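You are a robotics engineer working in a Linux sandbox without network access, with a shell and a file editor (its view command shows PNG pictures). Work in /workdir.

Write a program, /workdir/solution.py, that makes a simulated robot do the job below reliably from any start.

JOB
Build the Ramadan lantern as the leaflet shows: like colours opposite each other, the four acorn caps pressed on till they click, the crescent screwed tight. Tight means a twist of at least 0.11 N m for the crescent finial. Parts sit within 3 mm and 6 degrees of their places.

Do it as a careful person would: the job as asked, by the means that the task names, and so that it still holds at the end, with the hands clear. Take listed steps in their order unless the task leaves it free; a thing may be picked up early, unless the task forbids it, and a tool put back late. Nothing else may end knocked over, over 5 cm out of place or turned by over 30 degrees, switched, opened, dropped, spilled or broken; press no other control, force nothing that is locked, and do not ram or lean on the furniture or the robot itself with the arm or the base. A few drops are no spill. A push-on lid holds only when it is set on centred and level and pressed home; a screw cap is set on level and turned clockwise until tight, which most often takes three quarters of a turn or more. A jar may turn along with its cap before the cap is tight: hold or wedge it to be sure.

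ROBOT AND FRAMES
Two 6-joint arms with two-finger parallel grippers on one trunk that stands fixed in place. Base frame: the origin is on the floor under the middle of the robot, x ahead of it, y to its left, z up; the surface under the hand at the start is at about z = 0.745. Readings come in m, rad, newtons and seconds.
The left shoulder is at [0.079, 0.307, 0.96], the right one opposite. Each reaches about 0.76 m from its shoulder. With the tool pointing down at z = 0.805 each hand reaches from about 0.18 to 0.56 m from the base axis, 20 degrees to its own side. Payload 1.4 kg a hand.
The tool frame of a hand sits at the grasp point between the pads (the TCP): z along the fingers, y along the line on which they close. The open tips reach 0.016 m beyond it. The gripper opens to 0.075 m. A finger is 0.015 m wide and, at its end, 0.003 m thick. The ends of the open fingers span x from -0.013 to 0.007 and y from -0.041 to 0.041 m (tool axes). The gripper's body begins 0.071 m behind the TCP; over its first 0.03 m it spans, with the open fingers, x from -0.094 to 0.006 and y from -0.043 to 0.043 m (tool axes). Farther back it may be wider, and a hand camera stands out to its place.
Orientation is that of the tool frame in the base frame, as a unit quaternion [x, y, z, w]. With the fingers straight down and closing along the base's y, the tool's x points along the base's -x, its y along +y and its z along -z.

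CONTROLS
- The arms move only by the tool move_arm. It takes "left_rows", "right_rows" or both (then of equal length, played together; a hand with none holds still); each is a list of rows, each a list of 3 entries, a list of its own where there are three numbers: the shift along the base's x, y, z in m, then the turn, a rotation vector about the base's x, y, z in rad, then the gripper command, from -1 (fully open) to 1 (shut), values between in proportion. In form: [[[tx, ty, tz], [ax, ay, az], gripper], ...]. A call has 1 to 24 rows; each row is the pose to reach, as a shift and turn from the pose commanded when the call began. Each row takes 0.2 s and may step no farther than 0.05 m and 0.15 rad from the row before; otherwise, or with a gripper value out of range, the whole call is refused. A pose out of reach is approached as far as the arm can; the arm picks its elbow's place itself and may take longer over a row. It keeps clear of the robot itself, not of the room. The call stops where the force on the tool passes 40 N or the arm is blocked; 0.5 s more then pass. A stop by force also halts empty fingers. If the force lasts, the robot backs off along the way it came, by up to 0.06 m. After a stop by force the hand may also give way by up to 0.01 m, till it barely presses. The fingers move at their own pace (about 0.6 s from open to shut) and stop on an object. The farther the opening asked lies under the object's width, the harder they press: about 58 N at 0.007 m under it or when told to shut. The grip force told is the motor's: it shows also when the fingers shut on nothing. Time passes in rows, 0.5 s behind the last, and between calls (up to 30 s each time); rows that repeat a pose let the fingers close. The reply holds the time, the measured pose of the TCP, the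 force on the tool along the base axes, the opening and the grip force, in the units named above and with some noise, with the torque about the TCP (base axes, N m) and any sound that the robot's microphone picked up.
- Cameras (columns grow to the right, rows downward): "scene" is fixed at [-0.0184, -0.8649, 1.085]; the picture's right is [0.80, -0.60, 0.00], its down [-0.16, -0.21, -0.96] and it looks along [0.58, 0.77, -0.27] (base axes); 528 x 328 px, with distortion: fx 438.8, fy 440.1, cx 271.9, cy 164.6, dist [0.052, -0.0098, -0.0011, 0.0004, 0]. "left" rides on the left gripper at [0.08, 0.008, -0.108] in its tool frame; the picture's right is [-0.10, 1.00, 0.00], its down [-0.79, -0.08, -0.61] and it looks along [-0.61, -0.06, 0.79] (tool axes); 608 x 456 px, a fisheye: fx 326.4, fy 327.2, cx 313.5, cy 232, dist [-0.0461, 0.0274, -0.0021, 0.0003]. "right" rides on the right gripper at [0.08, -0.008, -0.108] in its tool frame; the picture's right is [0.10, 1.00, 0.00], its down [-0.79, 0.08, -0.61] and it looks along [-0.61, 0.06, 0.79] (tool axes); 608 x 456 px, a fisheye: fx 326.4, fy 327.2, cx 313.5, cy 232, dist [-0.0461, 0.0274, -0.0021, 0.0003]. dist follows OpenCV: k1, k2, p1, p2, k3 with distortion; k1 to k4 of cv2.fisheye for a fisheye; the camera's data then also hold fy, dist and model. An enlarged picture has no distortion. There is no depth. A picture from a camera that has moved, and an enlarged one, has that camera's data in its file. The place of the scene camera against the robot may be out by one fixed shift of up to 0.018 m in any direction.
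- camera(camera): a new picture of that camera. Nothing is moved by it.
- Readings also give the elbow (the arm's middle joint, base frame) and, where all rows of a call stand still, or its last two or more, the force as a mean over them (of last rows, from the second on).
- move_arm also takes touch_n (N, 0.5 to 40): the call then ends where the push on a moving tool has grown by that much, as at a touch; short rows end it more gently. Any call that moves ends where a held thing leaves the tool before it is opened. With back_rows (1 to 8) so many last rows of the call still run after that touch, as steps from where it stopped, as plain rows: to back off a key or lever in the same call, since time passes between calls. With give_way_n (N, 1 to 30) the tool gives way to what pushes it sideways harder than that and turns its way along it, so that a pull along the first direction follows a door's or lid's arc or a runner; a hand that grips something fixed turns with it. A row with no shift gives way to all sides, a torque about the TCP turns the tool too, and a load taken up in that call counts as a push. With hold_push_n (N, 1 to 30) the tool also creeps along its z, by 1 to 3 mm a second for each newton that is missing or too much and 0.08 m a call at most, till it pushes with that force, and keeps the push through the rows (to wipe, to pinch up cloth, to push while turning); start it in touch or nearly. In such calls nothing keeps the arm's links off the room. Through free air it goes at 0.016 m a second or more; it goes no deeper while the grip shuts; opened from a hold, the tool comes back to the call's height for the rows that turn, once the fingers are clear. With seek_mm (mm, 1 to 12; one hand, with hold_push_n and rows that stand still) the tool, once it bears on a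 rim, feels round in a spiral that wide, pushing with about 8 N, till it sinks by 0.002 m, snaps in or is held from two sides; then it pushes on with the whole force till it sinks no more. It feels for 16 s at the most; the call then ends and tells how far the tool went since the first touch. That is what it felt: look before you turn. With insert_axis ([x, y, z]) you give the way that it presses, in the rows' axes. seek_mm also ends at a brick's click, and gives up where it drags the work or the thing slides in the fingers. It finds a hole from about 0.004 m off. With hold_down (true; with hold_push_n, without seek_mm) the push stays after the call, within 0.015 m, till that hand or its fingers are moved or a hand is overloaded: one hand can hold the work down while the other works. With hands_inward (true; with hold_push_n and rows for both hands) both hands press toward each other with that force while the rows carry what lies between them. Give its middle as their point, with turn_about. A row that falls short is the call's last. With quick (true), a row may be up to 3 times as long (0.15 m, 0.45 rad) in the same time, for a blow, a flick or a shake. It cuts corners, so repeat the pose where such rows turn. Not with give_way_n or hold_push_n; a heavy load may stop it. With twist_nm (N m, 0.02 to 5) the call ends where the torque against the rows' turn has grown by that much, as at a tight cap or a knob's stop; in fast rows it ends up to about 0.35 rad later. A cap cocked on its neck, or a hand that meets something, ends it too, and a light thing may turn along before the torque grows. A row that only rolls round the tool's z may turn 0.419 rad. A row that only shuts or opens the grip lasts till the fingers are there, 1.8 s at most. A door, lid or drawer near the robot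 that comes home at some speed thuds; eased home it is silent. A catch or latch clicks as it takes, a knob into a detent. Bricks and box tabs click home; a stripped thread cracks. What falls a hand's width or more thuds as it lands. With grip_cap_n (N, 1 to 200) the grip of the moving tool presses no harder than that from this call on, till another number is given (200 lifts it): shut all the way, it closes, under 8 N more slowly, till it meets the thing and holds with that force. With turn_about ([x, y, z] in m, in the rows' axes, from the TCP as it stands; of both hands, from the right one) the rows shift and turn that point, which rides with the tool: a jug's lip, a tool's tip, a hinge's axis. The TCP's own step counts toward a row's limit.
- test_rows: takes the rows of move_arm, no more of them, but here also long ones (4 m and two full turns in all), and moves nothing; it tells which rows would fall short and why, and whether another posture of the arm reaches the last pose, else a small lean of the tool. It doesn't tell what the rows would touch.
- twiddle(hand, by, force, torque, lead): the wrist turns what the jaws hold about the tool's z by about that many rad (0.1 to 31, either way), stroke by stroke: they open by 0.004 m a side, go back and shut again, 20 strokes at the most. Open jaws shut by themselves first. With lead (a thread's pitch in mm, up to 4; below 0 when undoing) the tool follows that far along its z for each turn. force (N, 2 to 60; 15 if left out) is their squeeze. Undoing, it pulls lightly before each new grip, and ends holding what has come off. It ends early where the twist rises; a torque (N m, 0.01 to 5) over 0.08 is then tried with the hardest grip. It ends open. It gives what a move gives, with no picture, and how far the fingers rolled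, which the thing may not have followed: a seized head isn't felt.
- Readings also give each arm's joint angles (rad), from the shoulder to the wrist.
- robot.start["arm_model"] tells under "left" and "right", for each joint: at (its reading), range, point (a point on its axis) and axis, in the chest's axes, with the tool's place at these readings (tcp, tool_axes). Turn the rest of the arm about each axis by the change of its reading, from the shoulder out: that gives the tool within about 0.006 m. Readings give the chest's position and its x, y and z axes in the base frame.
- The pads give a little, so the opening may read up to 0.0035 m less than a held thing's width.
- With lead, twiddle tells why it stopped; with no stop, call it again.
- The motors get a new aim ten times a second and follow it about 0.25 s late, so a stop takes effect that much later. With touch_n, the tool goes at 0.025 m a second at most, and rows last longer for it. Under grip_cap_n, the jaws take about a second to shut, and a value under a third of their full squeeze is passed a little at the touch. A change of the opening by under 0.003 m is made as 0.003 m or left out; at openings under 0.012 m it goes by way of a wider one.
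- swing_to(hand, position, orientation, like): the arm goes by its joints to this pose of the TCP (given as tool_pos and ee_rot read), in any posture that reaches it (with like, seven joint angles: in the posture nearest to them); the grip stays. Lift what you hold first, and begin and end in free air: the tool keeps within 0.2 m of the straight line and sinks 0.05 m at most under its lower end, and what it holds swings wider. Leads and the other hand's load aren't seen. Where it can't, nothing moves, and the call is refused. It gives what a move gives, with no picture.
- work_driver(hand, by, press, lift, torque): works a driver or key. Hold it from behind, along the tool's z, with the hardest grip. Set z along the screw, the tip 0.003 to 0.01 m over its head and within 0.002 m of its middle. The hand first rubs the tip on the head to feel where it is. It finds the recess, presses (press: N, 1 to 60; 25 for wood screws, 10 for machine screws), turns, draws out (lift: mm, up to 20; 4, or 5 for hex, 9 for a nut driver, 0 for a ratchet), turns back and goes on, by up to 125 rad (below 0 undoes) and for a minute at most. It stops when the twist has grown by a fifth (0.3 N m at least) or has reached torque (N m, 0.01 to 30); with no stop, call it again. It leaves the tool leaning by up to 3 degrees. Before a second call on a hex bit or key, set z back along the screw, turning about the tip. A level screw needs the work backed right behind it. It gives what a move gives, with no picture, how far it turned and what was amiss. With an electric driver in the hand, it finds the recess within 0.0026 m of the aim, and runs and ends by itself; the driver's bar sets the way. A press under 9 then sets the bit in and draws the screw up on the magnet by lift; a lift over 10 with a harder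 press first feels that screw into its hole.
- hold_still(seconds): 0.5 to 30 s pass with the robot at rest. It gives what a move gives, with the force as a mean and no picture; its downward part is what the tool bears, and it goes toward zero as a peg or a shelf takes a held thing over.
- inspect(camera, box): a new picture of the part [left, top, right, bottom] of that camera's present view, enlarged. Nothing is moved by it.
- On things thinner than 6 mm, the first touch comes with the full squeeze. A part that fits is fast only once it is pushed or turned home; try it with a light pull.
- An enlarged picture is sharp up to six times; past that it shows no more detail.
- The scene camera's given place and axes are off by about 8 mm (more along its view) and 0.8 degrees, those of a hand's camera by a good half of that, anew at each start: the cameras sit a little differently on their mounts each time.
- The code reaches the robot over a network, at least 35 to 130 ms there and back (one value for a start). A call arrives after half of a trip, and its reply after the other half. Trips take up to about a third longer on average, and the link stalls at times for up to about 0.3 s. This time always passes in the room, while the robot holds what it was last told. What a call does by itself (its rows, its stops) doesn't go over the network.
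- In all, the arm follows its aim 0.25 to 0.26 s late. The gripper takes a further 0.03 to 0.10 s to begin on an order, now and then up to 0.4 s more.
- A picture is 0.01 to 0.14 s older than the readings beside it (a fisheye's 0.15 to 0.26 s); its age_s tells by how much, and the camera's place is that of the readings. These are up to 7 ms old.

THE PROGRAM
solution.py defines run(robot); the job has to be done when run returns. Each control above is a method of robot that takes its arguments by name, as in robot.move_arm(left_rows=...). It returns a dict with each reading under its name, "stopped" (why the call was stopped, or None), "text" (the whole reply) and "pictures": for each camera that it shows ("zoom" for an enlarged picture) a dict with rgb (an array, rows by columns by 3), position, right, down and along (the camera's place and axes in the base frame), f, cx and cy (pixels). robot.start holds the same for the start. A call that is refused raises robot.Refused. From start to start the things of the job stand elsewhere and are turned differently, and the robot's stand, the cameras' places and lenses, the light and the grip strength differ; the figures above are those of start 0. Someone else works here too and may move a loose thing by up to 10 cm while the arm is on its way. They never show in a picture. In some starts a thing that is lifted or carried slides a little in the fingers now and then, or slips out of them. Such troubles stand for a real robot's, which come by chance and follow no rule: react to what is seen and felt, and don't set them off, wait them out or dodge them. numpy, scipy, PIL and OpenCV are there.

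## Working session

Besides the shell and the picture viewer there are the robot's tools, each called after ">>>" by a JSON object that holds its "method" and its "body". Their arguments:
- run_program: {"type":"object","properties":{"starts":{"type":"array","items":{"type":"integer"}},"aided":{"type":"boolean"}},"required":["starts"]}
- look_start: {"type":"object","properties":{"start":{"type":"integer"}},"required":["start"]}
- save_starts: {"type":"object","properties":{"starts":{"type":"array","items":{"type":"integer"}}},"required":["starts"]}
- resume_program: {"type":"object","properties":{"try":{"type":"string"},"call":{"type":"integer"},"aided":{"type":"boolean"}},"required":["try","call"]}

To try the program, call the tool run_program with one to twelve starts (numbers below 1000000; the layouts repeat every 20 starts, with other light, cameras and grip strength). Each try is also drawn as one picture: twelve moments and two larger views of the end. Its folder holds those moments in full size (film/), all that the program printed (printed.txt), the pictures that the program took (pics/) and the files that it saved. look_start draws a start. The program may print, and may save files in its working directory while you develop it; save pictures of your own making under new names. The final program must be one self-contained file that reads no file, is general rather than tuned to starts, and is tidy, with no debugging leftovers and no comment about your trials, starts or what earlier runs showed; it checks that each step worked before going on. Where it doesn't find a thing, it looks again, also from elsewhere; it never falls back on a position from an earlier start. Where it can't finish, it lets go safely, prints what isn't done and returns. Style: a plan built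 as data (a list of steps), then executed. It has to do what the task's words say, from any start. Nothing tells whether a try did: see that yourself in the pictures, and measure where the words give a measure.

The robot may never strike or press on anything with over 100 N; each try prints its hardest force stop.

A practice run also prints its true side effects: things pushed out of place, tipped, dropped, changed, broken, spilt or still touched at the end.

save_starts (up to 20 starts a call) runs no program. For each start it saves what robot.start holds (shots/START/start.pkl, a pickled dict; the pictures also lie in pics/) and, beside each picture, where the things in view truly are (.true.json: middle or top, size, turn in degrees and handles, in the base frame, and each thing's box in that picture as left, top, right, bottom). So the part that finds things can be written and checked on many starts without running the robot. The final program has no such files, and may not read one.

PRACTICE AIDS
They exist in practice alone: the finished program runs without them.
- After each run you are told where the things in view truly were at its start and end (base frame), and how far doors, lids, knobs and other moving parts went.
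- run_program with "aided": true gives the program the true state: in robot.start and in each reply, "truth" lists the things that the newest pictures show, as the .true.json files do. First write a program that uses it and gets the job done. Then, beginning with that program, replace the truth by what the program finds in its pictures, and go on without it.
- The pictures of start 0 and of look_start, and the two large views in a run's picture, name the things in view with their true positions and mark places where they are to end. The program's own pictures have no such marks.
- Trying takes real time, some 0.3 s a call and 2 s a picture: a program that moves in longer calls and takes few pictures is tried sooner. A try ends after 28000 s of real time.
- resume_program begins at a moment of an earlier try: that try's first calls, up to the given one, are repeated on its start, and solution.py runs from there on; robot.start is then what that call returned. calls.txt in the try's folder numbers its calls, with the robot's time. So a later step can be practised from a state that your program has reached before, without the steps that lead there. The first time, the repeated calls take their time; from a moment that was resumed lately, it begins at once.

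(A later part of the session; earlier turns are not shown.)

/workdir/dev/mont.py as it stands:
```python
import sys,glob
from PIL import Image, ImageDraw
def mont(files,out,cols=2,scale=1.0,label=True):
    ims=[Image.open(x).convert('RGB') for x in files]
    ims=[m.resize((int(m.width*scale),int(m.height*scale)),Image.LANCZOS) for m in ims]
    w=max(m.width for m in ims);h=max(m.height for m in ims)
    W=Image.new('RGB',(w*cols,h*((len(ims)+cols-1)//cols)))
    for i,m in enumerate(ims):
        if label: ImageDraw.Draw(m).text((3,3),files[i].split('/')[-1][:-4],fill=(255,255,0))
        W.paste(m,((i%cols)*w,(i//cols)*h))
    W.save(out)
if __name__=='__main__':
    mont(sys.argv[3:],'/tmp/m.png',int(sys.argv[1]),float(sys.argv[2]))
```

>>> {"method": "run_program", "body": {"starts": [73,75,77,79,80,84,87,90,96,102,105,111]}}

```text
start 73: the program ran to its end; ended at 2703 s after 1134 calls; force stops 0; side effects: none; picture: runs/038_start73/film.png
truly, at the start (base frame, m): brass lantern base middle [0.4, 0.106, 0.805], turned -94.0 degrees; grooved pillar middle [0.301, 0.305, 0.797], turned -89.0 degrees; grooved pillar middle [0.365, 0.307, 0.797], turned -89.0 degrees; grooved pillar middle [0.429, 0.308, 0.797], turned -89.0 degrees; grooved pillar middle [0.493, 0.309, 0.797], turned -89.0 degrees; red glass pane middle [0.333, 0.506, 0.794], turned -89.0 degrees; green glass pane middle [0.335, 0.401, 0.794], turned -89.0 degrees; green glass pane middle [0.453, 0.509, 0.794], turned -89.0 degrees; red glass pane middle [0.455, 0.404, 0.794], turned -89.0 degrees; candle holder middle [0.305, -0.056, 0.759], turned -89.0 degrees; battery candle middle [0.336, -0.158, 0.781], turned 146.0 degrees; lantern top plate middle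 [0.468, -0.087, 0.758], turned -179.0 degrees; lantern dome middle [0.464, -0.197, 0.786], turned -89.0 degrees; acorn cap middle [0.272, -0.266, 0.757], turned 4.0 degrees; acorn cap middle [0.403, -0.183, 0.757], turned 78.0 degrees; acorn cap middle [0.465, -0.268, 0.757], turned -48.0 degrees
truly, at the end (base frame, m): brass lantern base middle [0.405, 0.085, 0.805], turned -94.0 degrees; grooved pillar middle [0.368, 0.128, 0.804], turned -4.0 degrees; grooved pillar middle [0.448, 0.123, 0.805], turned -94.0 degrees; grooved pillar middle [0.442, 0.043, 0.804], turned -94.0 degrees; grooved pillar middle [0.362, 0.048, 0.804], turned -94.0 degrees; red glass pane middle [0.445, 0.083, 0.806], turned 86.0 degrees; green glass pane middle [0.402, 0.045, 0.806], turned 176.0 degrees; green glass pane middle [0.408, 0.126, 0.806], turned 176.0 degrees; red glass pane middle [0.365, 0.088, 0.806], turned 86.0 degrees; candle holder middle [0.404, 0.086, 0.766], turned -76.0 degrees; battery candle middle [0.404, 0.086, 0.791], turned 145.0 degrees; lantern top plate middle [0.405, 0.085, 0.86], turned -95.0 degrees; lantern dome middle [0.405, 0.085, 0.897], turned -6.0 degrees; acorn cap middle [0.442, 0.042, 0.865], turned 177.0 degrees; acorn cap middle [0.363, 0.048, 0.865], turned -156.0 degrees; acorn cap middle [0.448, 0.122, 0.865], turned -80.0 degrees
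While trying to draw the base within reach: the lantern is not where it was
The lantern is built.

start 75: the program ran to its end; ended at 2607 s after 1107 calls; force stops 0; side effects: none; picture: runs/038_start75/film.png
truly, at the start (base frame, m): brass lantern base middle [0.428, -0.008, 0.805], turned -84.0 degrees; grooved pillar middle [0.349, 0.207, 0.797], turned -90.0 degrees; grooved pillar middle [0.413, 0.207, 0.797], turned -90.0 degrees; grooved pillar middle [0.477, 0.207, 0.797], turned -90.0 degrees; grooved pillar middle [0.541, 0.207, 0.797], turned -90.0 degrees; red glass pane middle [0.385, 0.407, 0.794], turned -90.0 degrees; green glass pane middle [0.385, 0.302, 0.794], turned -90.0 degrees; green glass pane middle [0.505, 0.407, 0.794], turned -90.0 degrees; red glass pane middle [0.505, 0.302, 0.794], turned -90.0 degrees; candle holder middle [0.391, -0.149, 0.759], turned 92.0 degrees; battery candle middle [0.37, -0.211, 0.781], turned 86.0 degrees; lantern top plate middle [0.494, -0.186, 0.758], turned -91.0 degrees; lantern dome middle [0.511, -0.301, 0.786], turned -91.0 degrees; acorn cap middle [0.454, -0.275, 0.757], turned 136.0 degrees; acorn cap middle [0.442, -0.334, 0.757], turned 25.0 degrees; acorn cap middle [0.32, -0.334, 0.757], turned -155.0 degrees
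truly, at the end (base frame, m): brass lantern base middle [0.351, 0.025, 0.805], turned -82.0 degrees; grooved pillar middle [0.386, 0.071, 0.804], turned 8.0 degrees; grooved pillar middle [0.396, -0.009, 0.804], turned -173.0 degrees; grooved pillar middle [0.306, 0.06, 0.805], turned -82.0 degrees; grooved pillar middle [0.317, -0.02, 0.804], turned -171.0 degrees; red glass pane middle [0.391, 0.031, 0.806], turned 98.0 degrees; green glass pane middle [0.357, -0.014, 0.806], turned -172.0 degrees; green glass pane middle [0.346, 0.065, 0.806], turned -172.0 degrees; red glass pane middle [0.311, 0.02, 0.806], turned 98.0 degrees; lantern top plate middle [0.351, 0.025, 0.86], turned -83.0 degrees; lantern dome middle [0.351, 0.025, 0.897], turned 5.0 degrees; acorn cap middle [0.397, -0.009, 0.865], turned -115.0 degrees; acorn cap middle [0.385, 0.07, 0.865], turned 114.0 degrees; acorn cap middle [0.306, 0.059, 0.865], turned 16.0 degrees; acorn cap middle [0.317, -0.02, 0.865], turned 14.0 degrees; crescent finial middle [0.351, 0.025, 0.948], turned 7.0 degrees
The lantern is built.

start 77: the program ran to its end; ended at 2592 s after 1073 calls; force stops 0; side effects: none; picture: runs/038_start77/film.png
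truly, at the start (base frame, m): brass lantern base middle [0.473, 0.092, 0.805], turned -73.0 degrees; grooved pillar middle [0.349, 0.257, 0.797], turned -90.0 degrees; grooved pillar middle [0.413, 0.257, 0.797], turned -90.0 degrees; grooved pillar middle [0.477, 0.257, 0.797], turned -90.0 degrees; grooved pillar middle [0.541, 0.257, 0.797], turned -90.0 degrees; red glass pane middle [0.385, 0.457, 0.794], turned -90.0 degrees; green glass pane middle [0.385, 0.352, 0.794], turned -90.0 degrees; green glass pane middle [0.505, 0.457, 0.794], turned -90.0 degrees; red glass pane middle [0.505, 0.352, 0.794], turned -90.0 degrees; candle holder middle [0.33, -0.255, 0.759], turned 99.0 degrees; battery candle middle [0.611, -0.272, 0.776], turned 72.0 degrees; lantern top plate middle [0.475, -0.154, 0.758], turned -92.0 degrees; lantern dome middle [0.484, -0.256, 0.786], turned -5.0 degrees; acorn cap middle [0.599, -0.318, 0.752], turned 13.0 degrees; acorn cap middle [0.416, -0.335, 0.757], turned -59.0 degrees; acorn cap middle [0.391, -0.234, 0.757], turned -172.0 degrees
truly, at the end (base frame, m): brass lantern base middle [0.351, 0.029, 0.805], turned -6.0 degrees; grooved pillar middle [0.395, 0.065, 0.804], turned -97.0 degrees; grooved pillar middle [0.386, -0.015, 0.804], turned -97.0 degrees; grooved pillar middle [0.315, 0.074, 0.805], turned 84.0 degrees; grooved pillar middle [0.306, -0.005, 0.804], turned 173.0 degrees; red glass pane middle [0.39, 0.025, 0.806], turned 83.0 degrees; green glass pane middle [0.346, -0.01, 0.806], turned 174.0 degrees; green glass pane middle [0.355, 0.07, 0.806], turned 173.0 degrees; red glass pane middle [0.311, 0.034, 0.806], turned 84.0 degrees; lantern top plate middle [0.351, 0.029, 0.86], turned 173.0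 degrees; lantern dome middle [0.351, 0.029, 0.896], turned -9.0 degrees; acorn cap middle [0.307, -0.006, 0.865], turned -112.0 degrees; acorn cap middle [0.395, 0.065, 0.865], turned -102.0 degrees; acorn cap middle [0.386, -0.015, 0.865], turned -47.0 degrees; acorn cap middle [0.316, 0.074, 0.865], turned -41.0 degrees; crescent finial middle [0.351, 0.029, 0.948], turned 173.0 degrees
The lantern is built.

start 79: the program ran to its end; ended at 2399 s after 1015 calls; force stops 0; side effects: none; picture: runs/038_start79/film.png
truly, at the start (base frame, m): brass lantern base middle [0.444, 0.152, 0.805], turned -83.0 degrees; grooved pillar middle [0.351, 0.317, 0.797], turned -90.0 degrees; grooved pillar middle [0.415, 0.318, 0.797], turned -90.0 degrees; grooved pillar middle [0.479, 0.318, 0.797], turned -90.0 degrees; grooved pillar middle [0.543, 0.319, 0.797], turned -90.0 degrees; red glass pane middle [0.386, 0.518, 0.794], turned -90.0 degrees; green glass pane middle [0.387, 0.413, 0.794], turned -90.0 degrees; green glass pane middle [0.506, 0.518, 0.794], turned -90.0 degrees; red glass pane middle [0.507, 0.413, 0.794], turned -90.0 degrees; candle holder middle [0.381, -0.112, 0.759], turned -173.0 degrees; battery candle middle [0.364, -0.194, 0.781], turned 87.0 degrees; lantern top plate middle [0.489, -0.112, 0.758], turned -87.0 degrees; lantern dome middle [0.515, -0.225, 0.786], turned -87.0 degrees; acorn cap middle [0.443, -0.26, 0.757], turned -170.0 degrees; acorn cap middle [0.332, -0.27, 0.757], turned 142.0 degrees; acorn cap middle [0.45, -0.296, 0.757], turned -72.0 degrees
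truly, at the end (base frame, m): brass lantern base middle [0.355, 0.053, 0.805], turned -84.0 degrees; grooved pillar middle [0.391, 0.097, 0.804], turned -85.0 degrees; grooved pillar middle [0.399, 0.017, 0.804], turned -85.0 degrees; grooved pillar middle [0.311, 0.089, 0.804], turned -175.0 degrees; grooved pillar middle [0.32, 0.01, 0.804], turned -174.0 degrees; red glass pane middle [0.396, 0.058, 0.806], turned 96.0 degrees; green glass pane middle [0.36, 0.014, 0.806], turned -174.0 degrees; green glass pane middle [0.351, 0.093, 0.806], turned -174.0 degrees; red glass pane middle [0.315, 0.05, 0.806], turned 96.0 degrees; lantern top plate middle [0.355, 0.053, 0.86], turned 4.0 degrees; lantern dome middle [0.356, 0.053, 0.896], turned 3.0 degrees; acorn cap middle [0.312, 0.089, 0.865], turned 72.0 degrees; acorn cap middle [0.391, 0.097, 0.865], turned 44.0 degrees; acorn cap middle [0.399, 0.017, 0.865], turned -82.0 degrees; acorn cap middle [0.32, 0.009, 0.865], turned -111.0 degrees; crescent finial middle [0.356, 0.053, 0.948], turned -179.0 degrees
The lantern is built.

start 80: the program ran to its end; ended at 2158 s after 1048 calls; force stops 0; side effects: none; picture: runs/038_start80/film.png
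truly, at the start (base frame, m): brass lantern base middle [0.446, -0.078, 0.805], turned -113.0 degrees; grooved pillar middle [0.349, 0.107, 0.797], turned -90.0 degrees; grooved pillar middle [0.413, 0.107, 0.797], turned -90.0 degrees; grooved pillar middle [0.477, 0.107, 0.797], turned -90.0 degrees; grooved pillar middle [0.541, 0.107, 0.797], turned -90.0 degrees; red glass pane middle [0.385, 0.307, 0.794], turned -90.0 degrees; green glass pane middle [0.385, 0.202, 0.794], turned -90.0 degrees; green glass pane middle [0.505, 0.307, 0.794], turned -90.0 degrees; red glass pane middle [0.505, 0.202, 0.794], turned -90.0 degrees; candle holder middle [0.436, -0.394, 0.759], turned 167.0 degrees; battery candle middle [0.374, -0.35, 0.781], turned 69.0 degrees; lantern top plate middle [0.487, -0.303, 0.758], turned -90.0 degrees; lantern dome middle [0.541, -0.486, 0.786], turned -128.0 degrees; acorn cap middle [0.313, -0.367, 0.757], turned 33.0 degrees; acorn cap middle [0.354, -0.397, 0.757], turned 136.0 degrees; acorn cap middle [0.611, -0.35, 0.752], turned 13.0 degrees
truly, at the end (base frame, m): brass lantern base middle [0.376, -0.024, 0.805], turned -174.0 degrees; grooved pillar middle [0.411, 0.02, 0.804], turned -174.0 degrees; grooved pillar middle [0.419, -0.06, 0.804], turned -175.0 degrees; grooved pillar middle [0.331, 0.012, 0.804], turned -174.0 degrees; grooved pillar middle [0.339, -0.068, 0.804], turned -174.0 degrees; red glass pane middle [0.415, -0.02, 0.806], turned 96.0 degrees; green glass pane middle [0.379, -0.063, 0.806], turned 6.0 degrees; green glass pane middle [0.371, 0.016, 0.806], turned 6.0 degrees; red glass pane middle [0.335, -0.027, 0.806], turned -84.0 degrees; lantern top plate middle [0.375, -0.024, 0.86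], turned 96.0 degrees; lantern dome middle [0.541, -0.486, 0.786], turned -128.0 degrees; acorn cap middle [0.411, 0.02, 0.865], turned -105.0 degrees; acorn cap middle [0.419, -0.06, 0.865], turned -55.0 degrees; acorn cap middle [0.563, -0.361, 0.757], turned 1.0 degrees; crescent finial middle [0.368, -0.294, 0.756], turned 129.0 degrees; fittings tray middle [0.437, -0.372, 0.751], turned -90.0 degrees
While trying to press acorn cap 3 onto its rod: the acorn cap is not where it was
While trying to press acorn cap 3 onto its rod: the acorn cap is not where it was
While trying to press acorn cap 3 onto its rod: the acorn cap has moved
While trying to press acorn cap 3 onto its rod: the fingers missed the acorn cap
While trying to press acorn cap 3 onto its rod: the acorn cap is not where it was
While trying to press acorn cap 3 onto its rod: the acorn cap is not where it was
While trying to press acorn cap 3 onto its rod: the acorn cap is not where it was
While trying to press acorn cap 3 onto its rod: the acorn cap is not where it was
While trying to press acorn cap 3 onto its rod: the acorn cap is not where it was
While trying to press acorn cap 3 onto its rod: the acorn cap is not where it was
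Giving up, since 10 tries have failed. Not done:
- press acorn cap 3 onto its rod
- press acorn cap 4 onto its rod
- set the dome into the collar
- screw the crescent onto the dome

start 84: the program ran to its end; ended at 2655 s after 1172 calls; force stops 0; side effects: none; picture: runs/038_start84/film.png
truly, at the start (base frame, m): brass lantern base middle [0.45, 0.057, 0.805], turned -107.0 degrees; grooved pillar middle [0.299, 0.257, 0.797], turned -90.0 degrees; grooved pillar middle [0.363, 0.257, 0.797], turned -90.0 degrees; grooved pillar middle [0.427, 0.257, 0.797], turned -90.0 degrees; grooved pillar middle [0.491, 0.257, 0.797], turned -90.0 degrees; red glass pane middle [0.335, 0.457, 0.794], turned -90.0 degrees; green glass pane middle [0.335, 0.352, 0.794], turned -90.0 degrees; green glass pane middle [0.455, 0.457, 0.794], turned -90.0 degrees; red glass pane middle [0.455, 0.352, 0.794], turned -90.0 degrees; candle holder middle [0.292, -0.134, 0.759], turned 86.0 degrees; battery candle middle [0.352, -0.091, 0.781], turned -136.0 degrees; lantern top plate middle [0.443, -0.148, 0.758], turned -92.0 degrees; lantern dome middle [0.493, -0.284, 0.786], turned 52.0 degrees; acorn cap middle [0.313, -0.289, 0.757], turned -121.0 degrees; acorn cap middle [0.322, -0.352, 0.757], turned 158.0 degrees; acorn cap middle [0.286, -0.226, 0.757], turned 136.0 degrees
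truly, at the end (base frame, m): brass lantern base middle [0.337, 0.028, 0.805], turned -164.0 degrees; grooved pillar middle [0.287, 0.056, 0.804], turned 16.0 degrees; grooved pillar middle [0.364, 0.077, 0.805], turned -165.0 degrees; grooved pillar middle [0.386, 0.0, 0.804], turned -165.0 degrees; grooved pillar middle [0.309, -0.022, 0.804], turned -164.0 degrees; red glass pane middle [0.375, 0.039, 0.806], turned 106.0 degrees; green glass pane middle [0.347, -0.011, 0.806], turned -164.0 degrees; green glass pane middle [0.326, 0.067, 0.806], turned -164.0 degrees; red glass pane middle [0.298, 0.017, 0.806], turned 106.0 degrees; candle holder middle [0.336, 0.027, 0.766], turned 45.0 degrees; battery candle middle [0.336, 0.027, 0.791], turned -98.0 degrees; lantern top plate middle [0.337, 0.028, 0.86], turned -75.0 degrees; lantern dome middle [0.337, 0.028, 0.897], turned 103.0 degrees; acorn cap middle [0.364, 0.077, 0.865], turned 111.0 degrees; acorn cap middle [0.309, -0.022, 0.865], turned -80.0 degrees; acorn cap middle [0.386, 0.0, 0.865], turned -102.0 degrees
While trying to look over the table: the left arm's views of the base do not agree
The lantern is built.

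start 87: the program ran to its end; ended at 2697 s after 1145 calls; force stops 0; side effects: none; picture: runs/038_start87/film.png
truly, at the start (base frame, m): brass lantern base middle [0.384, -0.044, 0.805], turned -104.0 degrees; grooved pillar middle [0.299, 0.161, 0.797], turned -91.0 degrees; grooved pillar middle [0.363, 0.16, 0.797], turned -91.0 degrees; grooved pillar middle [0.427, 0.158, 0.797], turned -91.0 degrees; grooved pillar middle [0.49, 0.157, 0.797], turned -91.0 degrees; red glass pane middle [0.339, 0.36, 0.794], turned -91.0 degrees; green glass pane middle [0.337, 0.255, 0.794], turned -91.0 degrees; green glass pane middle [0.459, 0.358, 0.794], turned -91.0 degrees; red glass pane middle [0.457, 0.253, 0.794], turned -91.0 degrees; candle holder middle [0.289, -0.218, 0.759], turned -115.0 degrees; battery candle middle [0.326, -0.413, 0.781], turned 157.0 degrees; lantern top plate middle [0.408, -0.22, 0.758], turned -87.0 degrees; lantern dome middle [0.47, -0.349, 0.786], turned -87.0 degrees; acorn cap middle [0.408, -0.373, 0.757], turned 81.0 degrees; acorn cap middle [0.406, -0.439, 0.757], turned 90.0 degrees; acorn cap middle [0.483, -0.414, 0.757], turned -82.0 degrees
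truly, at the end (base frame, m): brass lantern base middle [0.346, 0.017, 0.805], turned -97.0 degrees; grooved pillar middle [0.391, 0.052, 0.804], turned -8.0 degrees; grooved pillar middle [0.38, -0.028, 0.804], turned -97.0 degrees; grooved pillar middle [0.311, 0.062, 0.804], turned -97.0 degrees; grooved pillar middle [0.3, -0.017, 0.804], turned 173.0 degrees; red glass pane middle [0.385, 0.012, 0.806], turned 82.0 degrees; green glass pane middle [0.34, -0.023, 0.806], turned -8.0 degrees; green glass pane middle [0.351, 0.057, 0.806], turned 173.0 degrees; red glass pane middle [0.305, 0.022, 0.806], turned -97.0 degrees; lantern top plate middle [0.346, 0.017, 0.86], turned 172.0 degrees; lantern dome middle [0.346, 0.017, 0.896], turned -10.0 degrees; acorn cap middle [0.38, -0.028, 0.865], turned -48.0 degrees; acorn cap middle [0.301, -0.018, 0.865], turned -85.0 degrees; acorn cap middle [0.39, 0.051, 0.865], turned -58.0 degrees; acorn cap middle [0.311, 0.062, 0.865], turned 60.0 degrees; crescent finial middle [0.346, 0.017, 0.948], turned 167.0 degrees
While trying to set the candle holder into the base: the right arm was stopped: stopped in row 5 (right hand): the held thing left the tool; the commanded pose is now the measured one
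While trying to slide pillar 4 over its rod: the pillar does not go in
While trying to set the dome into the collar: the dome does not go in
The lantern is built.

start 90: the program ran to its end; ended at 2527 s after 1058 calls; force stops 0; side effects: none; picture: runs/038_start90/film.png
truly, at the start (base frame, m): brass lantern base middle [0.526, 0.111, 0.805], turned -76.0 degrees; grooved pillar middle [0.394, 0.273, 0.797], turned -93.0 degrees; grooved pillar middle [0.458, 0.269, 0.797], turned -93.0 degrees; grooved pillar middle [0.522, 0.265, 0.797], turned -93.0 degrees; grooved pillar middle [0.586, 0.262, 0.797], turned -93.0 degrees; red glass pane middle [0.441, 0.47, 0.794], turned -93.0 degrees; green glass pane middle [0.435, 0.365, 0.794], turned -93.0 degrees; green glass pane middle [0.561, 0.463, 0.794], turned -93.0 degrees; red glass pane middle [0.555, 0.359, 0.794], turned -93.0 degrees; candle holder middle [0.383, -0.125, 0.759], turned -174.0 degrees; battery candle middle [0.378, -0.269, 0.781], turned 49.0 degrees; lantern top plate middle [0.533, -0.169, 0.758], turned -92.0 degrees; lantern dome middle [0.577, -0.285, 0.786], turned -115.0 degrees; acorn cap middle [0.433, -0.34, 0.757], turned 146.0 degrees; acorn cap middle [0.488, -0.34, 0.757], turned -95.0 degrees; acorn cap middle [0.665, -0.2, 0.752], turned 31.0 degrees
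truly, at the end (base frame, m): brass lantern base middle [0.355, 0.026, 0.805], turned -4.0 degrees; grooved pillar middle [0.398, 0.063, 0.804], turned -95.0 degrees; grooved pillar middle [0.391, -0.017, 0.804], turned -95.0 degrees; grooved pillar middle [0.317, 0.069, 0.804], turned 176.0 degrees; grooved pillar middle [0.311, -0.011, 0.804], turned 176.0 degrees; red glass pane middle [0.395, 0.022, 0.806], turned 86.0 degrees; green glass pane middle [0.352, -0.014, 0.806], turned 176.0 degrees; green glass pane middle [0.358, 0.066, 0.806], turned 176.0 degrees; red glass pane middle [0.314, 0.029, 0.806], turned 86.0 degrees; candle holder middle [0.354, 0.025, 0.766], turned -180.0 degrees; battery candle middle [0.353, 0.024, 0.791], turned 149.0 degrees; lantern top plate middle [0.355, 0.026, 0.86], turned 175.0 degrees; lantern dome middle [0.355, 0.026, 0.896], turned -7.0 degrees; acorn cap middle [0.392, -0.017, 0.865], turned -97.0 degrees; acorn cap middle [0.398, 0.062, 0.865], turned -42.0 degrees; acorn cap middle [0.312, -0.011, 0.865], turned -93.0 degrees
While trying to press acorn cap 3 onto its rod: the acorn cap cannot be got at
The lantern is built.

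start 96: the program ran to its end; ended at 2471 s after 1048 calls; force stops 0; side effects: none; picture: runs/038_start96/film.png
truly, at the start (base frame, m): brass lantern base middle [0.437, 0.086, 0.805], turned -92.0 degrees; grooved pillar middle [0.299, 0.257, 0.797], turned -90.0 degrees; grooved pillar middle [0.363, 0.257, 0.797], turned -90.0 degrees; grooved pillar middle [0.427, 0.257, 0.797], turned -90.0 degrees; grooved pillar middle [0.491, 0.257, 0.797], turned -90.0 degrees; red glass pane middle [0.335, 0.457, 0.794], turned -90.0 degrees; green glass pane middle [0.335, 0.352, 0.794], turned -90.0 degrees; green glass pane middle [0.455, 0.457, 0.794], turned -90.0 degrees; red glass pane middle [0.455, 0.352, 0.794], turned -90.0 degrees; candle holder middle [0.288, -0.132, 0.759], turned -83.0 degrees; battery candle middle [0.379, -0.262, 0.781], turned -94.0 degrees; lantern top plate middle [0.417, -0.139, 0.758], turned 93.0 degrees; lantern dome middle [0.384, -0.323, 0.786], turned -84.0 degrees; acorn cap middle [0.483, -0.303, 0.757], turned -138.0 degrees; acorn cap middle [0.469, -0.251, 0.757], turned 18.0 degrees; acorn cap middle [0.523, -0.285, 0.757], turned -38.0 degrees
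truly, at the end (base frame, m): brass lantern base middle [0.366, 0.032, 0.805], turned -96.0 degrees; grooved pillar middle [0.331, 0.077, 0.804], turned -96.0 degrees; grooved pillar middle [0.411, 0.068, 0.804], turned -97.0 degrees; grooved pillar middle [0.402, -0.012, 0.804], turned -97.0 degrees; grooved pillar middle [0.322, -0.003, 0.804], turned -96.0 degrees; red glass pane middle [0.326, 0.037, 0.806], turned 84.0 degrees; green glass pane middle [0.362, -0.007, 0.806], turned 174.0 degrees; green glass pane middle [0.37, 0.072, 0.806], turned 174.0 degrees; lantern top plate middle [0.366, 0.032, 0.86], turned 83.0 degrees; lantern dome middle [0.366, 0.033, 0.896], turned -98.0 degrees; acorn cap middle [0.411, 0.067, 0.865], turned 21.0 degrees; acorn cap middle [0.331, 0.076, 0.865], turned 102.0 degrees; acorn cap middle [0.322, -0.003, 0.865], turned -86.0 degrees; acorn cap middle [0.402, -0.012, 0.865], turned -124.0 degrees; crescent finial middle [0.366, 0.033, 0.948], turned 81.0 degrees; pane tray middle [0.395, 0.367, 0.758], turned -90.0 degrees
While trying to slide a red pane into the grooves: the red pane is not where it was
The lantern is built.

start 102: the program ran to its end; ended at 2710 s after 1147 calls; force stops 0; side effects: none; picture: runs/038_start102/film.png
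truly, at the start (base frame, m): brass lantern base middle [0.485, 0.102, 0.805], turned -65.0 degrees; grooved pillar middle [0.391, 0.317, 0.797], turned -93.0 degrees; grooved pillar middle [0.455, 0.314, 0.797], turned -93.0 degrees; grooved pillar middle [0.518, 0.31, 0.797], turned -93.0 degrees; grooved pillar middle [0.582, 0.307, 0.797], turned -93.0 degrees; red glass pane middle [0.438, 0.515, 0.794], turned -93.0 degrees; green glass pane middle [0.432, 0.41, 0.794], turned -93.0 degrees; green glass pane middle [0.557, 0.508, 0.794], turned -93.0 degrees; red glass pane middle [0.552, 0.404, 0.794], turned -93.0 degrees; candle holder middle [0.439, -0.145, 0.759], turned -31.0 degrees; battery candle middle [0.372, -0.166, 0.781], turned -64.0 degrees; lantern top plate middle [0.545, -0.093, 0.758], turned -90.0 degrees; lantern dome middle [0.565, -0.208, 0.786], turned -90.0 degrees; acorn cap middle [0.595, -0.284, 0.757], turned 121.0 degrees; acorn cap middle [0.451, -0.085, 0.757], turned 121.0 degrees; acorn cap middle [0.37, -0.302, 0.757], turned -115.0 degrees
truly, at the end (base frame, m): brass lantern base middle [0.373, 0.076, 0.805], turned -14.0 degrees; grooved pillar middle [0.422, 0.105, 0.804], turned -104.0 degrees; grooved pillar middle [0.402, 0.027, 0.805], turned 166.0 degrees; grooved pillar middle [0.344, 0.125, 0.804], turned 76.0 degrees; grooved pillar middle [0.324, 0.047, 0.804], turned 166.0 degrees; green glass pane middle [0.364, 0.037, 0.806], turned 166.0 degrees; red glass pane middle [0.334, 0.086, 0.806], turned 76.0 degrees; lantern top plate middle [0.373, 0.076, 0.86], turned 165.0 degrees; lantern dome middle [0.373, 0.076, 0.897], turned -17.0 degrees; acorn cap middle [0.344, 0.124, 0.865], turned -41.0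 degrees; acorn cap middle [0.402, 0.027, 0.865], turned -56.0 degrees; acorn cap middle [0.325, 0.047, 0.865], turned -103.0 degrees; acorn cap middle [0.422, 0.105, 0.865], turned 42.0 degrees; crescent finial middle [0.373, 0.076, 0.948], turned 161.0 degrees; pane tray middle [0.491, 0.422, 0.758], turned -93.0 degrees; fittings tray middle [0.495, -0.163, 0.751], turned -90.0 degrees
While trying to press acorn cap 3 onto its rod: the acorn cap is not where it was
The lantern is built.

start 105: the program ran to its end; ended at 2477 s after 1057 calls; force stops 0; side effects: none; picture: runs/038_start105/film.png
truly, at the start (base frame, m): brass lantern base middle [0.454, -0.094, 0.805], turned -100.0 degrees; grooved pillar middle [0.357, 0.119, 0.797], turned -91.0 degrees; grooved pillar middle [0.421, 0.118, 0.797], turned -91.0 degrees; grooved pillar middle [0.485, 0.117, 0.797], turned -91.0 degrees; grooved pillar middle [0.549, 0.116, 0.797], turned -91.0 degrees; red glass pane middle [0.397, 0.318, 0.794], turned -91.0 degrees; green glass pane middle [0.395, 0.213, 0.794], turned -91.0 degrees; green glass pane middle [0.517, 0.316, 0.794], turned -91.0 degrees; red glass pane middle [0.515, 0.211, 0.794], turned -91.0 degrees; candle holder middle [0.351, -0.267, 0.759], turned -86.0 degrees; battery candle middle [0.382, -0.351, 0.781], turned -41.0 degrees; lantern top plate middle [0.487, -0.287, 0.758], turned -86.0 degrees; lantern dome middle [0.516, -0.4, 0.786], turned -86.0 degrees; acorn cap middle [0.437, -0.368, 0.757], turned 127.0 degrees; acorn cap middle [0.385, -0.414, 0.757], turned -155.0 degrees; acorn cap middle [0.331, -0.472, 0.757], turned 11.0 degrees
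truly, at the end (base frame, m): brass lantern base middle [0.372, -0.01, 0.805], turned -88.0 degrees; grooved pillar middle [0.411, 0.032, 0.804], turned -88.0 degrees; grooved pillar middle [0.414, -0.048, 0.804], turned -178.0 degrees; grooved pillar middle [0.33, 0.029, 0.804], turned -178.0 degrees; grooved pillar middle [0.333, -0.051, 0.804], turned -177.0 degrees; red glass pane middle [0.412, -0.008, 0.806], turned 93.0 degrees; green glass pane middle [0.374, -0.05, 0.806], turned 2.0 degrees; green glass pane middle [0.37, 0.031, 0.806], turned -178.0 degrees; red glass pane middle [0.332, -0.011, 0.806], turned -88.0 degrees; lantern top plate middle [0.372, -0.01, 0.86], turned -89.0 degrees; lantern dome middle [0.372, -0.01, 0.896], turned 0.0 degrees; acorn cap middle [0.41, 0.032, 0.865], turned 25.0 degrees; acorn cap middle [0.414, -0.048, 0.865], turned -92.0 degrees; acorn cap middle [0.33, 0.029, 0.865], turned 158.0 degrees; acorn cap middle [0.334, -0.051, 0.865], turned -104.0 degrees; crescent finial middle [0.372, -0.01, 0.948], turned 92.0 degrees
While trying to stand the candle in the holder: the candle does not sit in its place
The lantern is built.

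start 111: the program ran to its end; ended at 2520 s after 1068 calls; force stops 0; side effects: none; picture: runs/038_start111/film.png
truly, at the start (base frame, m): brass lantern base middle [0.503, 0.124, 0.805], turned -68.0 degrees; grooved pillar middle [0.4, 0.305, 0.797], turned -88.0 degrees; grooved pillar middle [0.464, 0.307, 0.797], turned -88.0 degrees; grooved pillar middle [0.528, 0.308, 0.797], turned -88.0 degrees; grooved pillar middle [0.592, 0.31, 0.797], turned -88.0 degrees; red glass pane middle [0.43, 0.506, 0.794], turned -88.0 degrees; green glass pane middle [0.433, 0.401, 0.794], turned -88.0 degrees; green glass pane middle [0.55, 0.509, 0.794], turned -88.0 degrees; red glass pane middle [0.553, 0.404, 0.794], turned -88.0 degrees; candle holder middle [0.397, -0.045, 0.759], turned 26.0 degrees; battery candle middle [0.46, -0.101, 0.781], turned 15.0 degrees; lantern top plate middle [0.559, -0.075, 0.758], turned -4.0 degrees; lantern dome middle [0.603, -0.251, 0.786], turned 30.0 degrees; acorn cap middle [0.445, -0.303, 0.757], turned 20.0 degrees; acorn cap middle [0.489, -0.24, 0.757], turned 117.0 degrees; acorn cap middle [0.398, -0.18, 0.757], turned -11.0 degrees
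truly, at the end (base frame, m): brass lantern base middle [0.356, 0.089, 0.805], turned -17.0 degrees; grooved pillar middle [0.406, 0.116, 0.804], turned -105.0 degrees; grooved pillar middle [0.382, 0.04, 0.804], turned 163.0 degrees; grooved pillar middle [0.329, 0.14, 0.804], turned -107.0 degrees; grooved pillar middle [0.306, 0.063, 0.804], turned 163.0 degrees; red glass pane middle [0.394, 0.078, 0.806], turned 73.0 degrees; green glass pane middle [0.345, 0.051, 0.806], turned 163.0 degrees; green glass pane middle [0.367, 0.128, 0.806], turned 163.0 degrees; red glass pane middle [0.317, 0.101, 0.806], turned 73.0 degrees; lantern top plate middle [0.356, 0.089, 0.86], turned -108.0 degrees; lantern dome middle [0.356, 0.089, 0.896], turned 71.0 degrees; acorn cap middle [0.329, 0.139, 0.865], turned -74.0 degrees; acorn cap middle [0.382, 0.039, 0.865], turned -138.0 degrees; acorn cap middle [0.406, 0.116, 0.865], turned 57.0 degrees; acorn cap middle [0.306, 0.062, 0.865], turned -92.0 degrees; crescent finial middle [0.356, 0.089, 0.948], turned 161.0 degrees
The lantern is built.
```

```bash
cd /workdir; P=runs/038_start80/pics; ls $P | grep png | sort -n | awk -F_ '$1>560' | sed 's/.png//;s/_right/r/;s/_left/l/;s/_zoom/z/' | tr '\n' ' '; rm -f /tmp/m.png /tmp/m1.png; python3 dev/mont.py 8 0.3 $(ls $P | grep zoom.png | sort -n | tail -40 | sed "s#^#$P/#") && cp /tmp/m.png /tmp/m1.png
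```

```text
562z 564z 569z 571z 572z 575z 576z 585z 586z 589z 602z 604z 618z 620z 625z 627z 628z 631z 632z 644z 646z 647z 649z 651z 653r 655r 657r 659r 661r 663r 667r 669r 671r 674l 676l 678l 680l 682l 684l 686l 688l 690l 692l 694z 696z 699z 702l 704l 706l 708l 710l 712l 714l 717l 719l 721l 724r 726r 728r 730r 732r 734r 736r 739r 741r 743r 746z 750z 752z 753z 755z 757z 760z 762r 764r 766r 768r 770r 772r 775r 777r 779r 782l 784l 786l 789l 791l 793l 795l 798l 800l 802l 804z 806z 808z 809z 811z 819l 821l 823l 825l 827l 829l 832l 834l 837r 839r 841r 843r 845r 847r 849r 851r 853r 855r 857z 860z 862z 864l 866l 868l 870l 872l 874l 878l 880l 882l 885r 887r 889r 891r 893r 895r 897r 899r 901r 903r 905z 908z 910z 912l 914l 916l 918l 920l 922l 924l 927l 929l 931l 934r 936r 938r 940r 942r 944r 946r 949r 951r 953r 955z 958z 960z 962l 964l 966l 968l 970l 972l 974l 976l 979l 981l 984r 986r 988r 990r 992r 994r 996r 999r 1001r 1003r 1005z 1008z 1011z 1013l 1015l 1017l 1019l 1021l 1023l 1025l 1027l 1031l 1033l 1036r 1038r 1040r 1042r 1044r 1046r 1048r 1051r 1053r 1055r 1057z 1060z 1062z 1064l 1066l 1068l 1070l 1072l 1074l 1076l 1079l 1081l 1084l 1087r 1089r 1091r 1093r 1095r 1097r 1099r 1101r 1104r 1107r 1109z 1112z 1114z 
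```

View /tmp/m1.png

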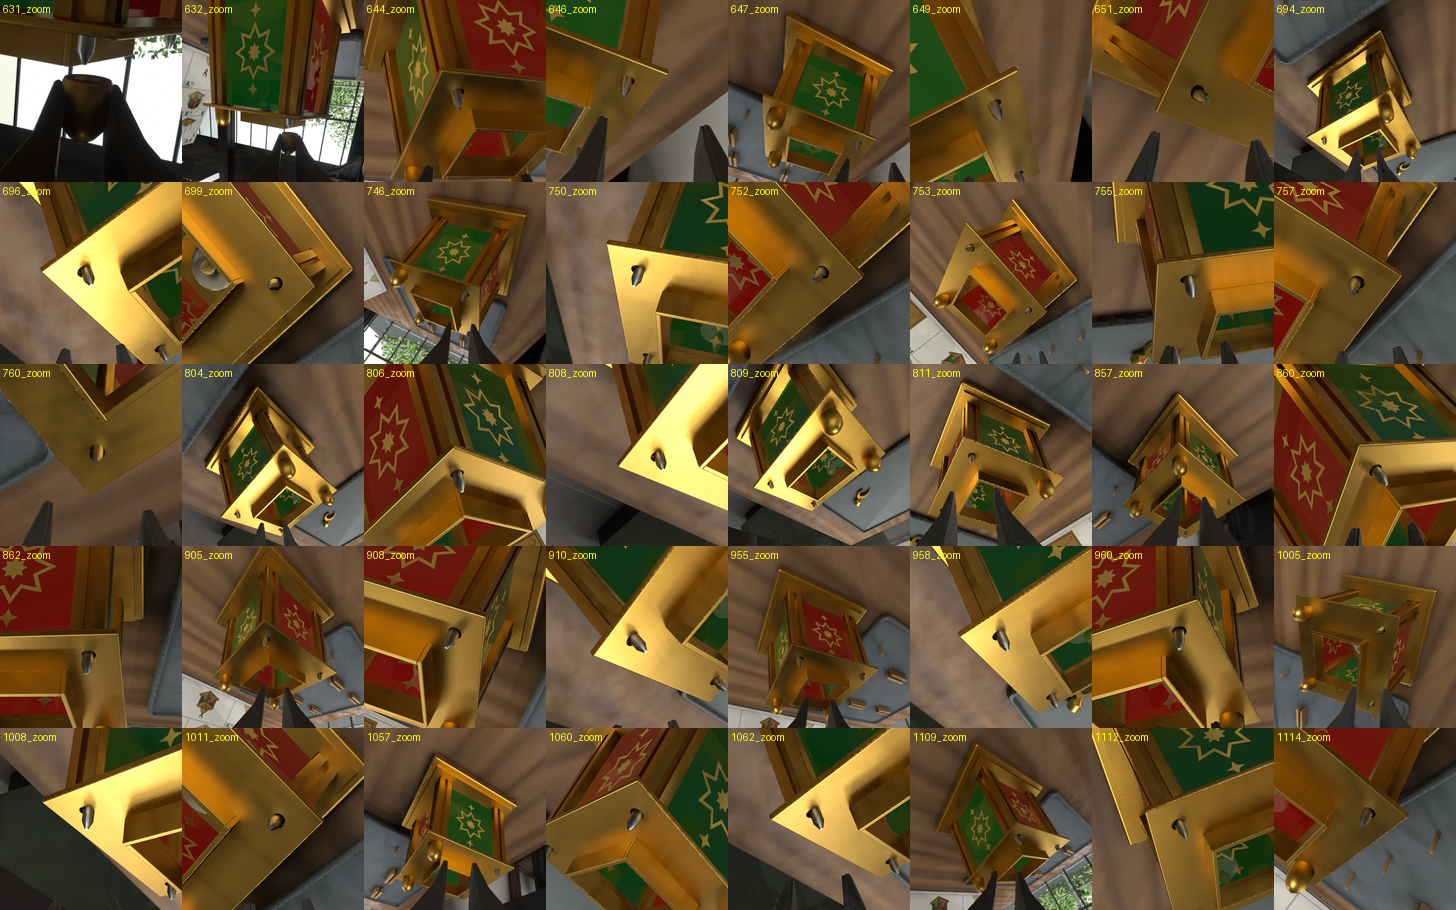

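```bash
cd /workdir && P=runs/038_start80/pics; rm -f /tmp/m.png /tmp/m1.png; python3 dev/mont.py 3 0.8 $P/653_right.png $P/655_right.png $P/657_right.png $P/659_right.png $P/661_right.png $P/663_right.png $P/682_left.png $P/684_left.png $P/680_left.png && cp /tmp/m.png /tmp/m1.png; python3 dev/mont.py 4 0.55 $(for n in 618 620 625 627 628 631 632 644; do echo $P/${n}_zoom.png; done); cp /tmp/m.png /tmp/m2.png; sed -n 165,270p src/80_hands.py
```

```text
            arm.glide(shift(z=arm.way_out - arm.aim[2, 3]) @ arm.aim, 7 * MM, 1)
        arm.way_out = None

    def check_hold(self, arm):
        """Sees how the part sits in the fingers; it may have slid down in them."""
        kind, pose = arm.held.kind, arm.tool @ arm.held.pose
        if arm.width > EMPTY:
            picture = arm.look(np.vstack([surroundings(kind.shape, shift(z=-drop) @ pose, 8 * MM) for drop in (0, SLIDES[0])]))
            guess = picture.tool @ arm.held.pose
            pads = shift(*apply(picture.tool, arm.grip.pad * UP)) @ turn(Z, np.arctan2(-picture.tool[0, 1], picture.tool[1, 1]))
            roots = [spread_about(pads, guess, *sizes) for sizes in (((0.6, 0.4, 0.5), (0.4, 0.5, 0.4)), ((2.5, 0.7, 4), (1.5, 8, 1.5)))]
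            unclear = kind.flat or len(picture.edges(kind.shape, guess)[0]) < 70   # seen edge on or end on, a slide does not show
            roots, slides = (roots[:1], ()) if unclear else (roots, SLIDES)
            fit = likeliest(picture, kind.shape, guess, roots, self.bodies(), kind.colour, slides)
            if fit.quality > GOOD_FIT:
                arm.held.pose = inverse(picture.tool) @ fit.pose
            if fit.quality > GOOD_FIT or unclear and arm.grip.closed_on(arm.width):
                return
        raise Lost(f"the {kind.name} is not in the fingers as it should be")

    def watch_hold(self, arm):
        """Has the other arm see how a flat part hangs over the lantern, since the hand's own camera sees it edge on."""
        kind, watcher = arm.held.kind, self.other(arm)
        lantern, hand = self.sight_lantern(arm)[0], (gripper_shape(arm.width), arm.tool)
        pose = arm.tool @ arm.held.pose
        target = (kind.middle(pose) + apply(lantern, 0.1 * UP)) / 2
        with self.avoiding((arm.shape, arm.tool), (FOREARM, arm.model.frames(arm.joints)[2])):
            postures = self.viewpoints(watcher, target, (0.28, 0.38), (5, 55), 25)
            tools = watcher.model.tool(postures)
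            facing = np.abs(unit((tools @ watcher.model.mount)[:, :3, 3] - target) @ pose[:3, 1])
            both = np.vstack([surroundings(kind.shape, pose, 12 * MM), apply(lantern, BASE.shape.corners)])
            try:
                self.go_to_best(self.move, watcher, postures, facing.clip(max=0.7) - 0.1 * np.abs(postures - watcher.joints).max(1))
                seen, picture = self.sight_lantern(watcher, both, [hand])
            finally:
                self.move(watcher, high_pose(watcher, *PARKING))
        change = seen @ inverse(lantern)
        roots = [spread_about(change @ arm.tool, change @ pose, (size, 0.8, size), (0.6, 2 * size, 0.6)) for size in (2, 4)]
        fit = likeliest(picture, kind.shape, change @ pose, roots, self.bodies() + [hand], kind.colour, SLIDES)
        if fit.quality < GOOD_FIT:
            raise Lost(f"the {kind.name} is not in the fingers as it should be")
        arm.held.pose = inverse(change @ arm.tool) @ fit.pose

    def carry(self, arm, poses, moves, height):
        """Carries the held part to that height over the easiest of these poses, and returns this pose."""
        grip = replace(arm.grip, pose=inverse(arm.held.pose))
        hold = best_hold(arm, grip, poses, moves, self.obstacles(arm), 3 * MM)
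        if hold is None:
            raise Trouble(f"the {arm.held.kind.name} cannot be set down as it is held")
        self.go(arm, shift(z=height) @ hold.tool)
        arm.way_out = arm.aim[2, 3]
        return hold.pose

    def feelers(self, tool):
        """A pose of the tool, and then poses a little aside of it."""
        across = unit(tool[:2, 1])
        return [shift(*(ahead * across[::-1] * [1, -1] + aside * across) * MM) @ tool for ahead, aside in FEELERS]

    def feel_down(self, arm, tool, rim, depth, tries=None):
        """Sets the held part lightly on a rim, that high over its seat, till it sinks by the depth.

        Where it does not, it is wiggled, then lifted and set on a little aside. Returns the seat that it has found.
        """
        for number, place in enumerate(self.feelers(tool)[:tries]):
            if number:
                arm.glide(shift(z=rim + HOVER) @ place, 2 * MM, 6)
            goal = shift(z=rim - depth) @ place
            arm.glide(goal, 2 * MM, 5, LIGHT_PUSH)
            if arm.tool[2, 3] > goal[2, 3]:
                arm.shake_through(WIGGLE @ goal, 4)
            if arm.tool[2, 3] < goal[2, 3] and np.linalg.norm(difference(arm.tool, goal)[:2]) < 5.5 * MM:
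                return place
        raise Trouble(f"the {arm.held.kind.name} does not go in")

    def release(self, arm):
        """Lets the held part go where it is and lifts the hand off. Returns the part as a loose thing."""
        thing = Thing(arm.held.kind, arm.tool @ arm.held.pose)
        width = 2 * np.abs(apply(arm.held.pose, thing.kind.shape.corners)[:, 1]).max()
        arm.weight = 0.0
        arm.glide(arm.tool, rest=3)
        arm.set_gap(max(width + 10 * MM, arm.grip.opening) if width < 0.05 else arm.grip.opening)
        arm.held = None
        self.loose.append(thing)
        self.withdraw(arm)
        return thing

    def put_down(self, arm, poses):
        """Sets the held part on the table in one of these poses, and returns it as a loose thing."""
        tool = self.carry(arm, poses, lifts(PICK_HEIGHT), PICK_HEIGHT) @ inverse(arm.held.pose)
        arm.settle(shift(z=26 * MM) @ tool, 1.5 * MM)
        for height in (12, -2):
            arm.glide(shift(z=height * MM) @ tool, 2 * MM, 5, LIGHT_PUSH)
            if arm.tool[2, 3] > arm.aim[2, 3] + 1 * MM:
                break
        return self.release(arm)

    def set_aside(self, arm):
        """Puts the held part down wherever there is room. A pane, which does not stand by itself, goes back into its rack."""
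        kind = arm.held.kind
        if kind.flat:
            tool = self.carry(arm, kind.alike(arm.origin), lifts(PICK_HEIGHT), PICK_HEIGHT) @ inverse(arm.held.pose)
            arm.settle(shift(z=RACK_HEIGHT * MM + HOVER) @ tool)
            arm.glide(self.feel_down(arm, tool, RACK_HEIGHT * MM, 7 * MM), 3 * MM, 4, LIGHT_PUSH)
            return self.release(arm)
        poses = [kind.alike(pose) for spot in self.free_spots(arm.held, [arm]) for pose in kind.ways_to_rest(spot)]
        return self.put_down(arm, np.reshape(poses, (-1, 4, 4)))
```

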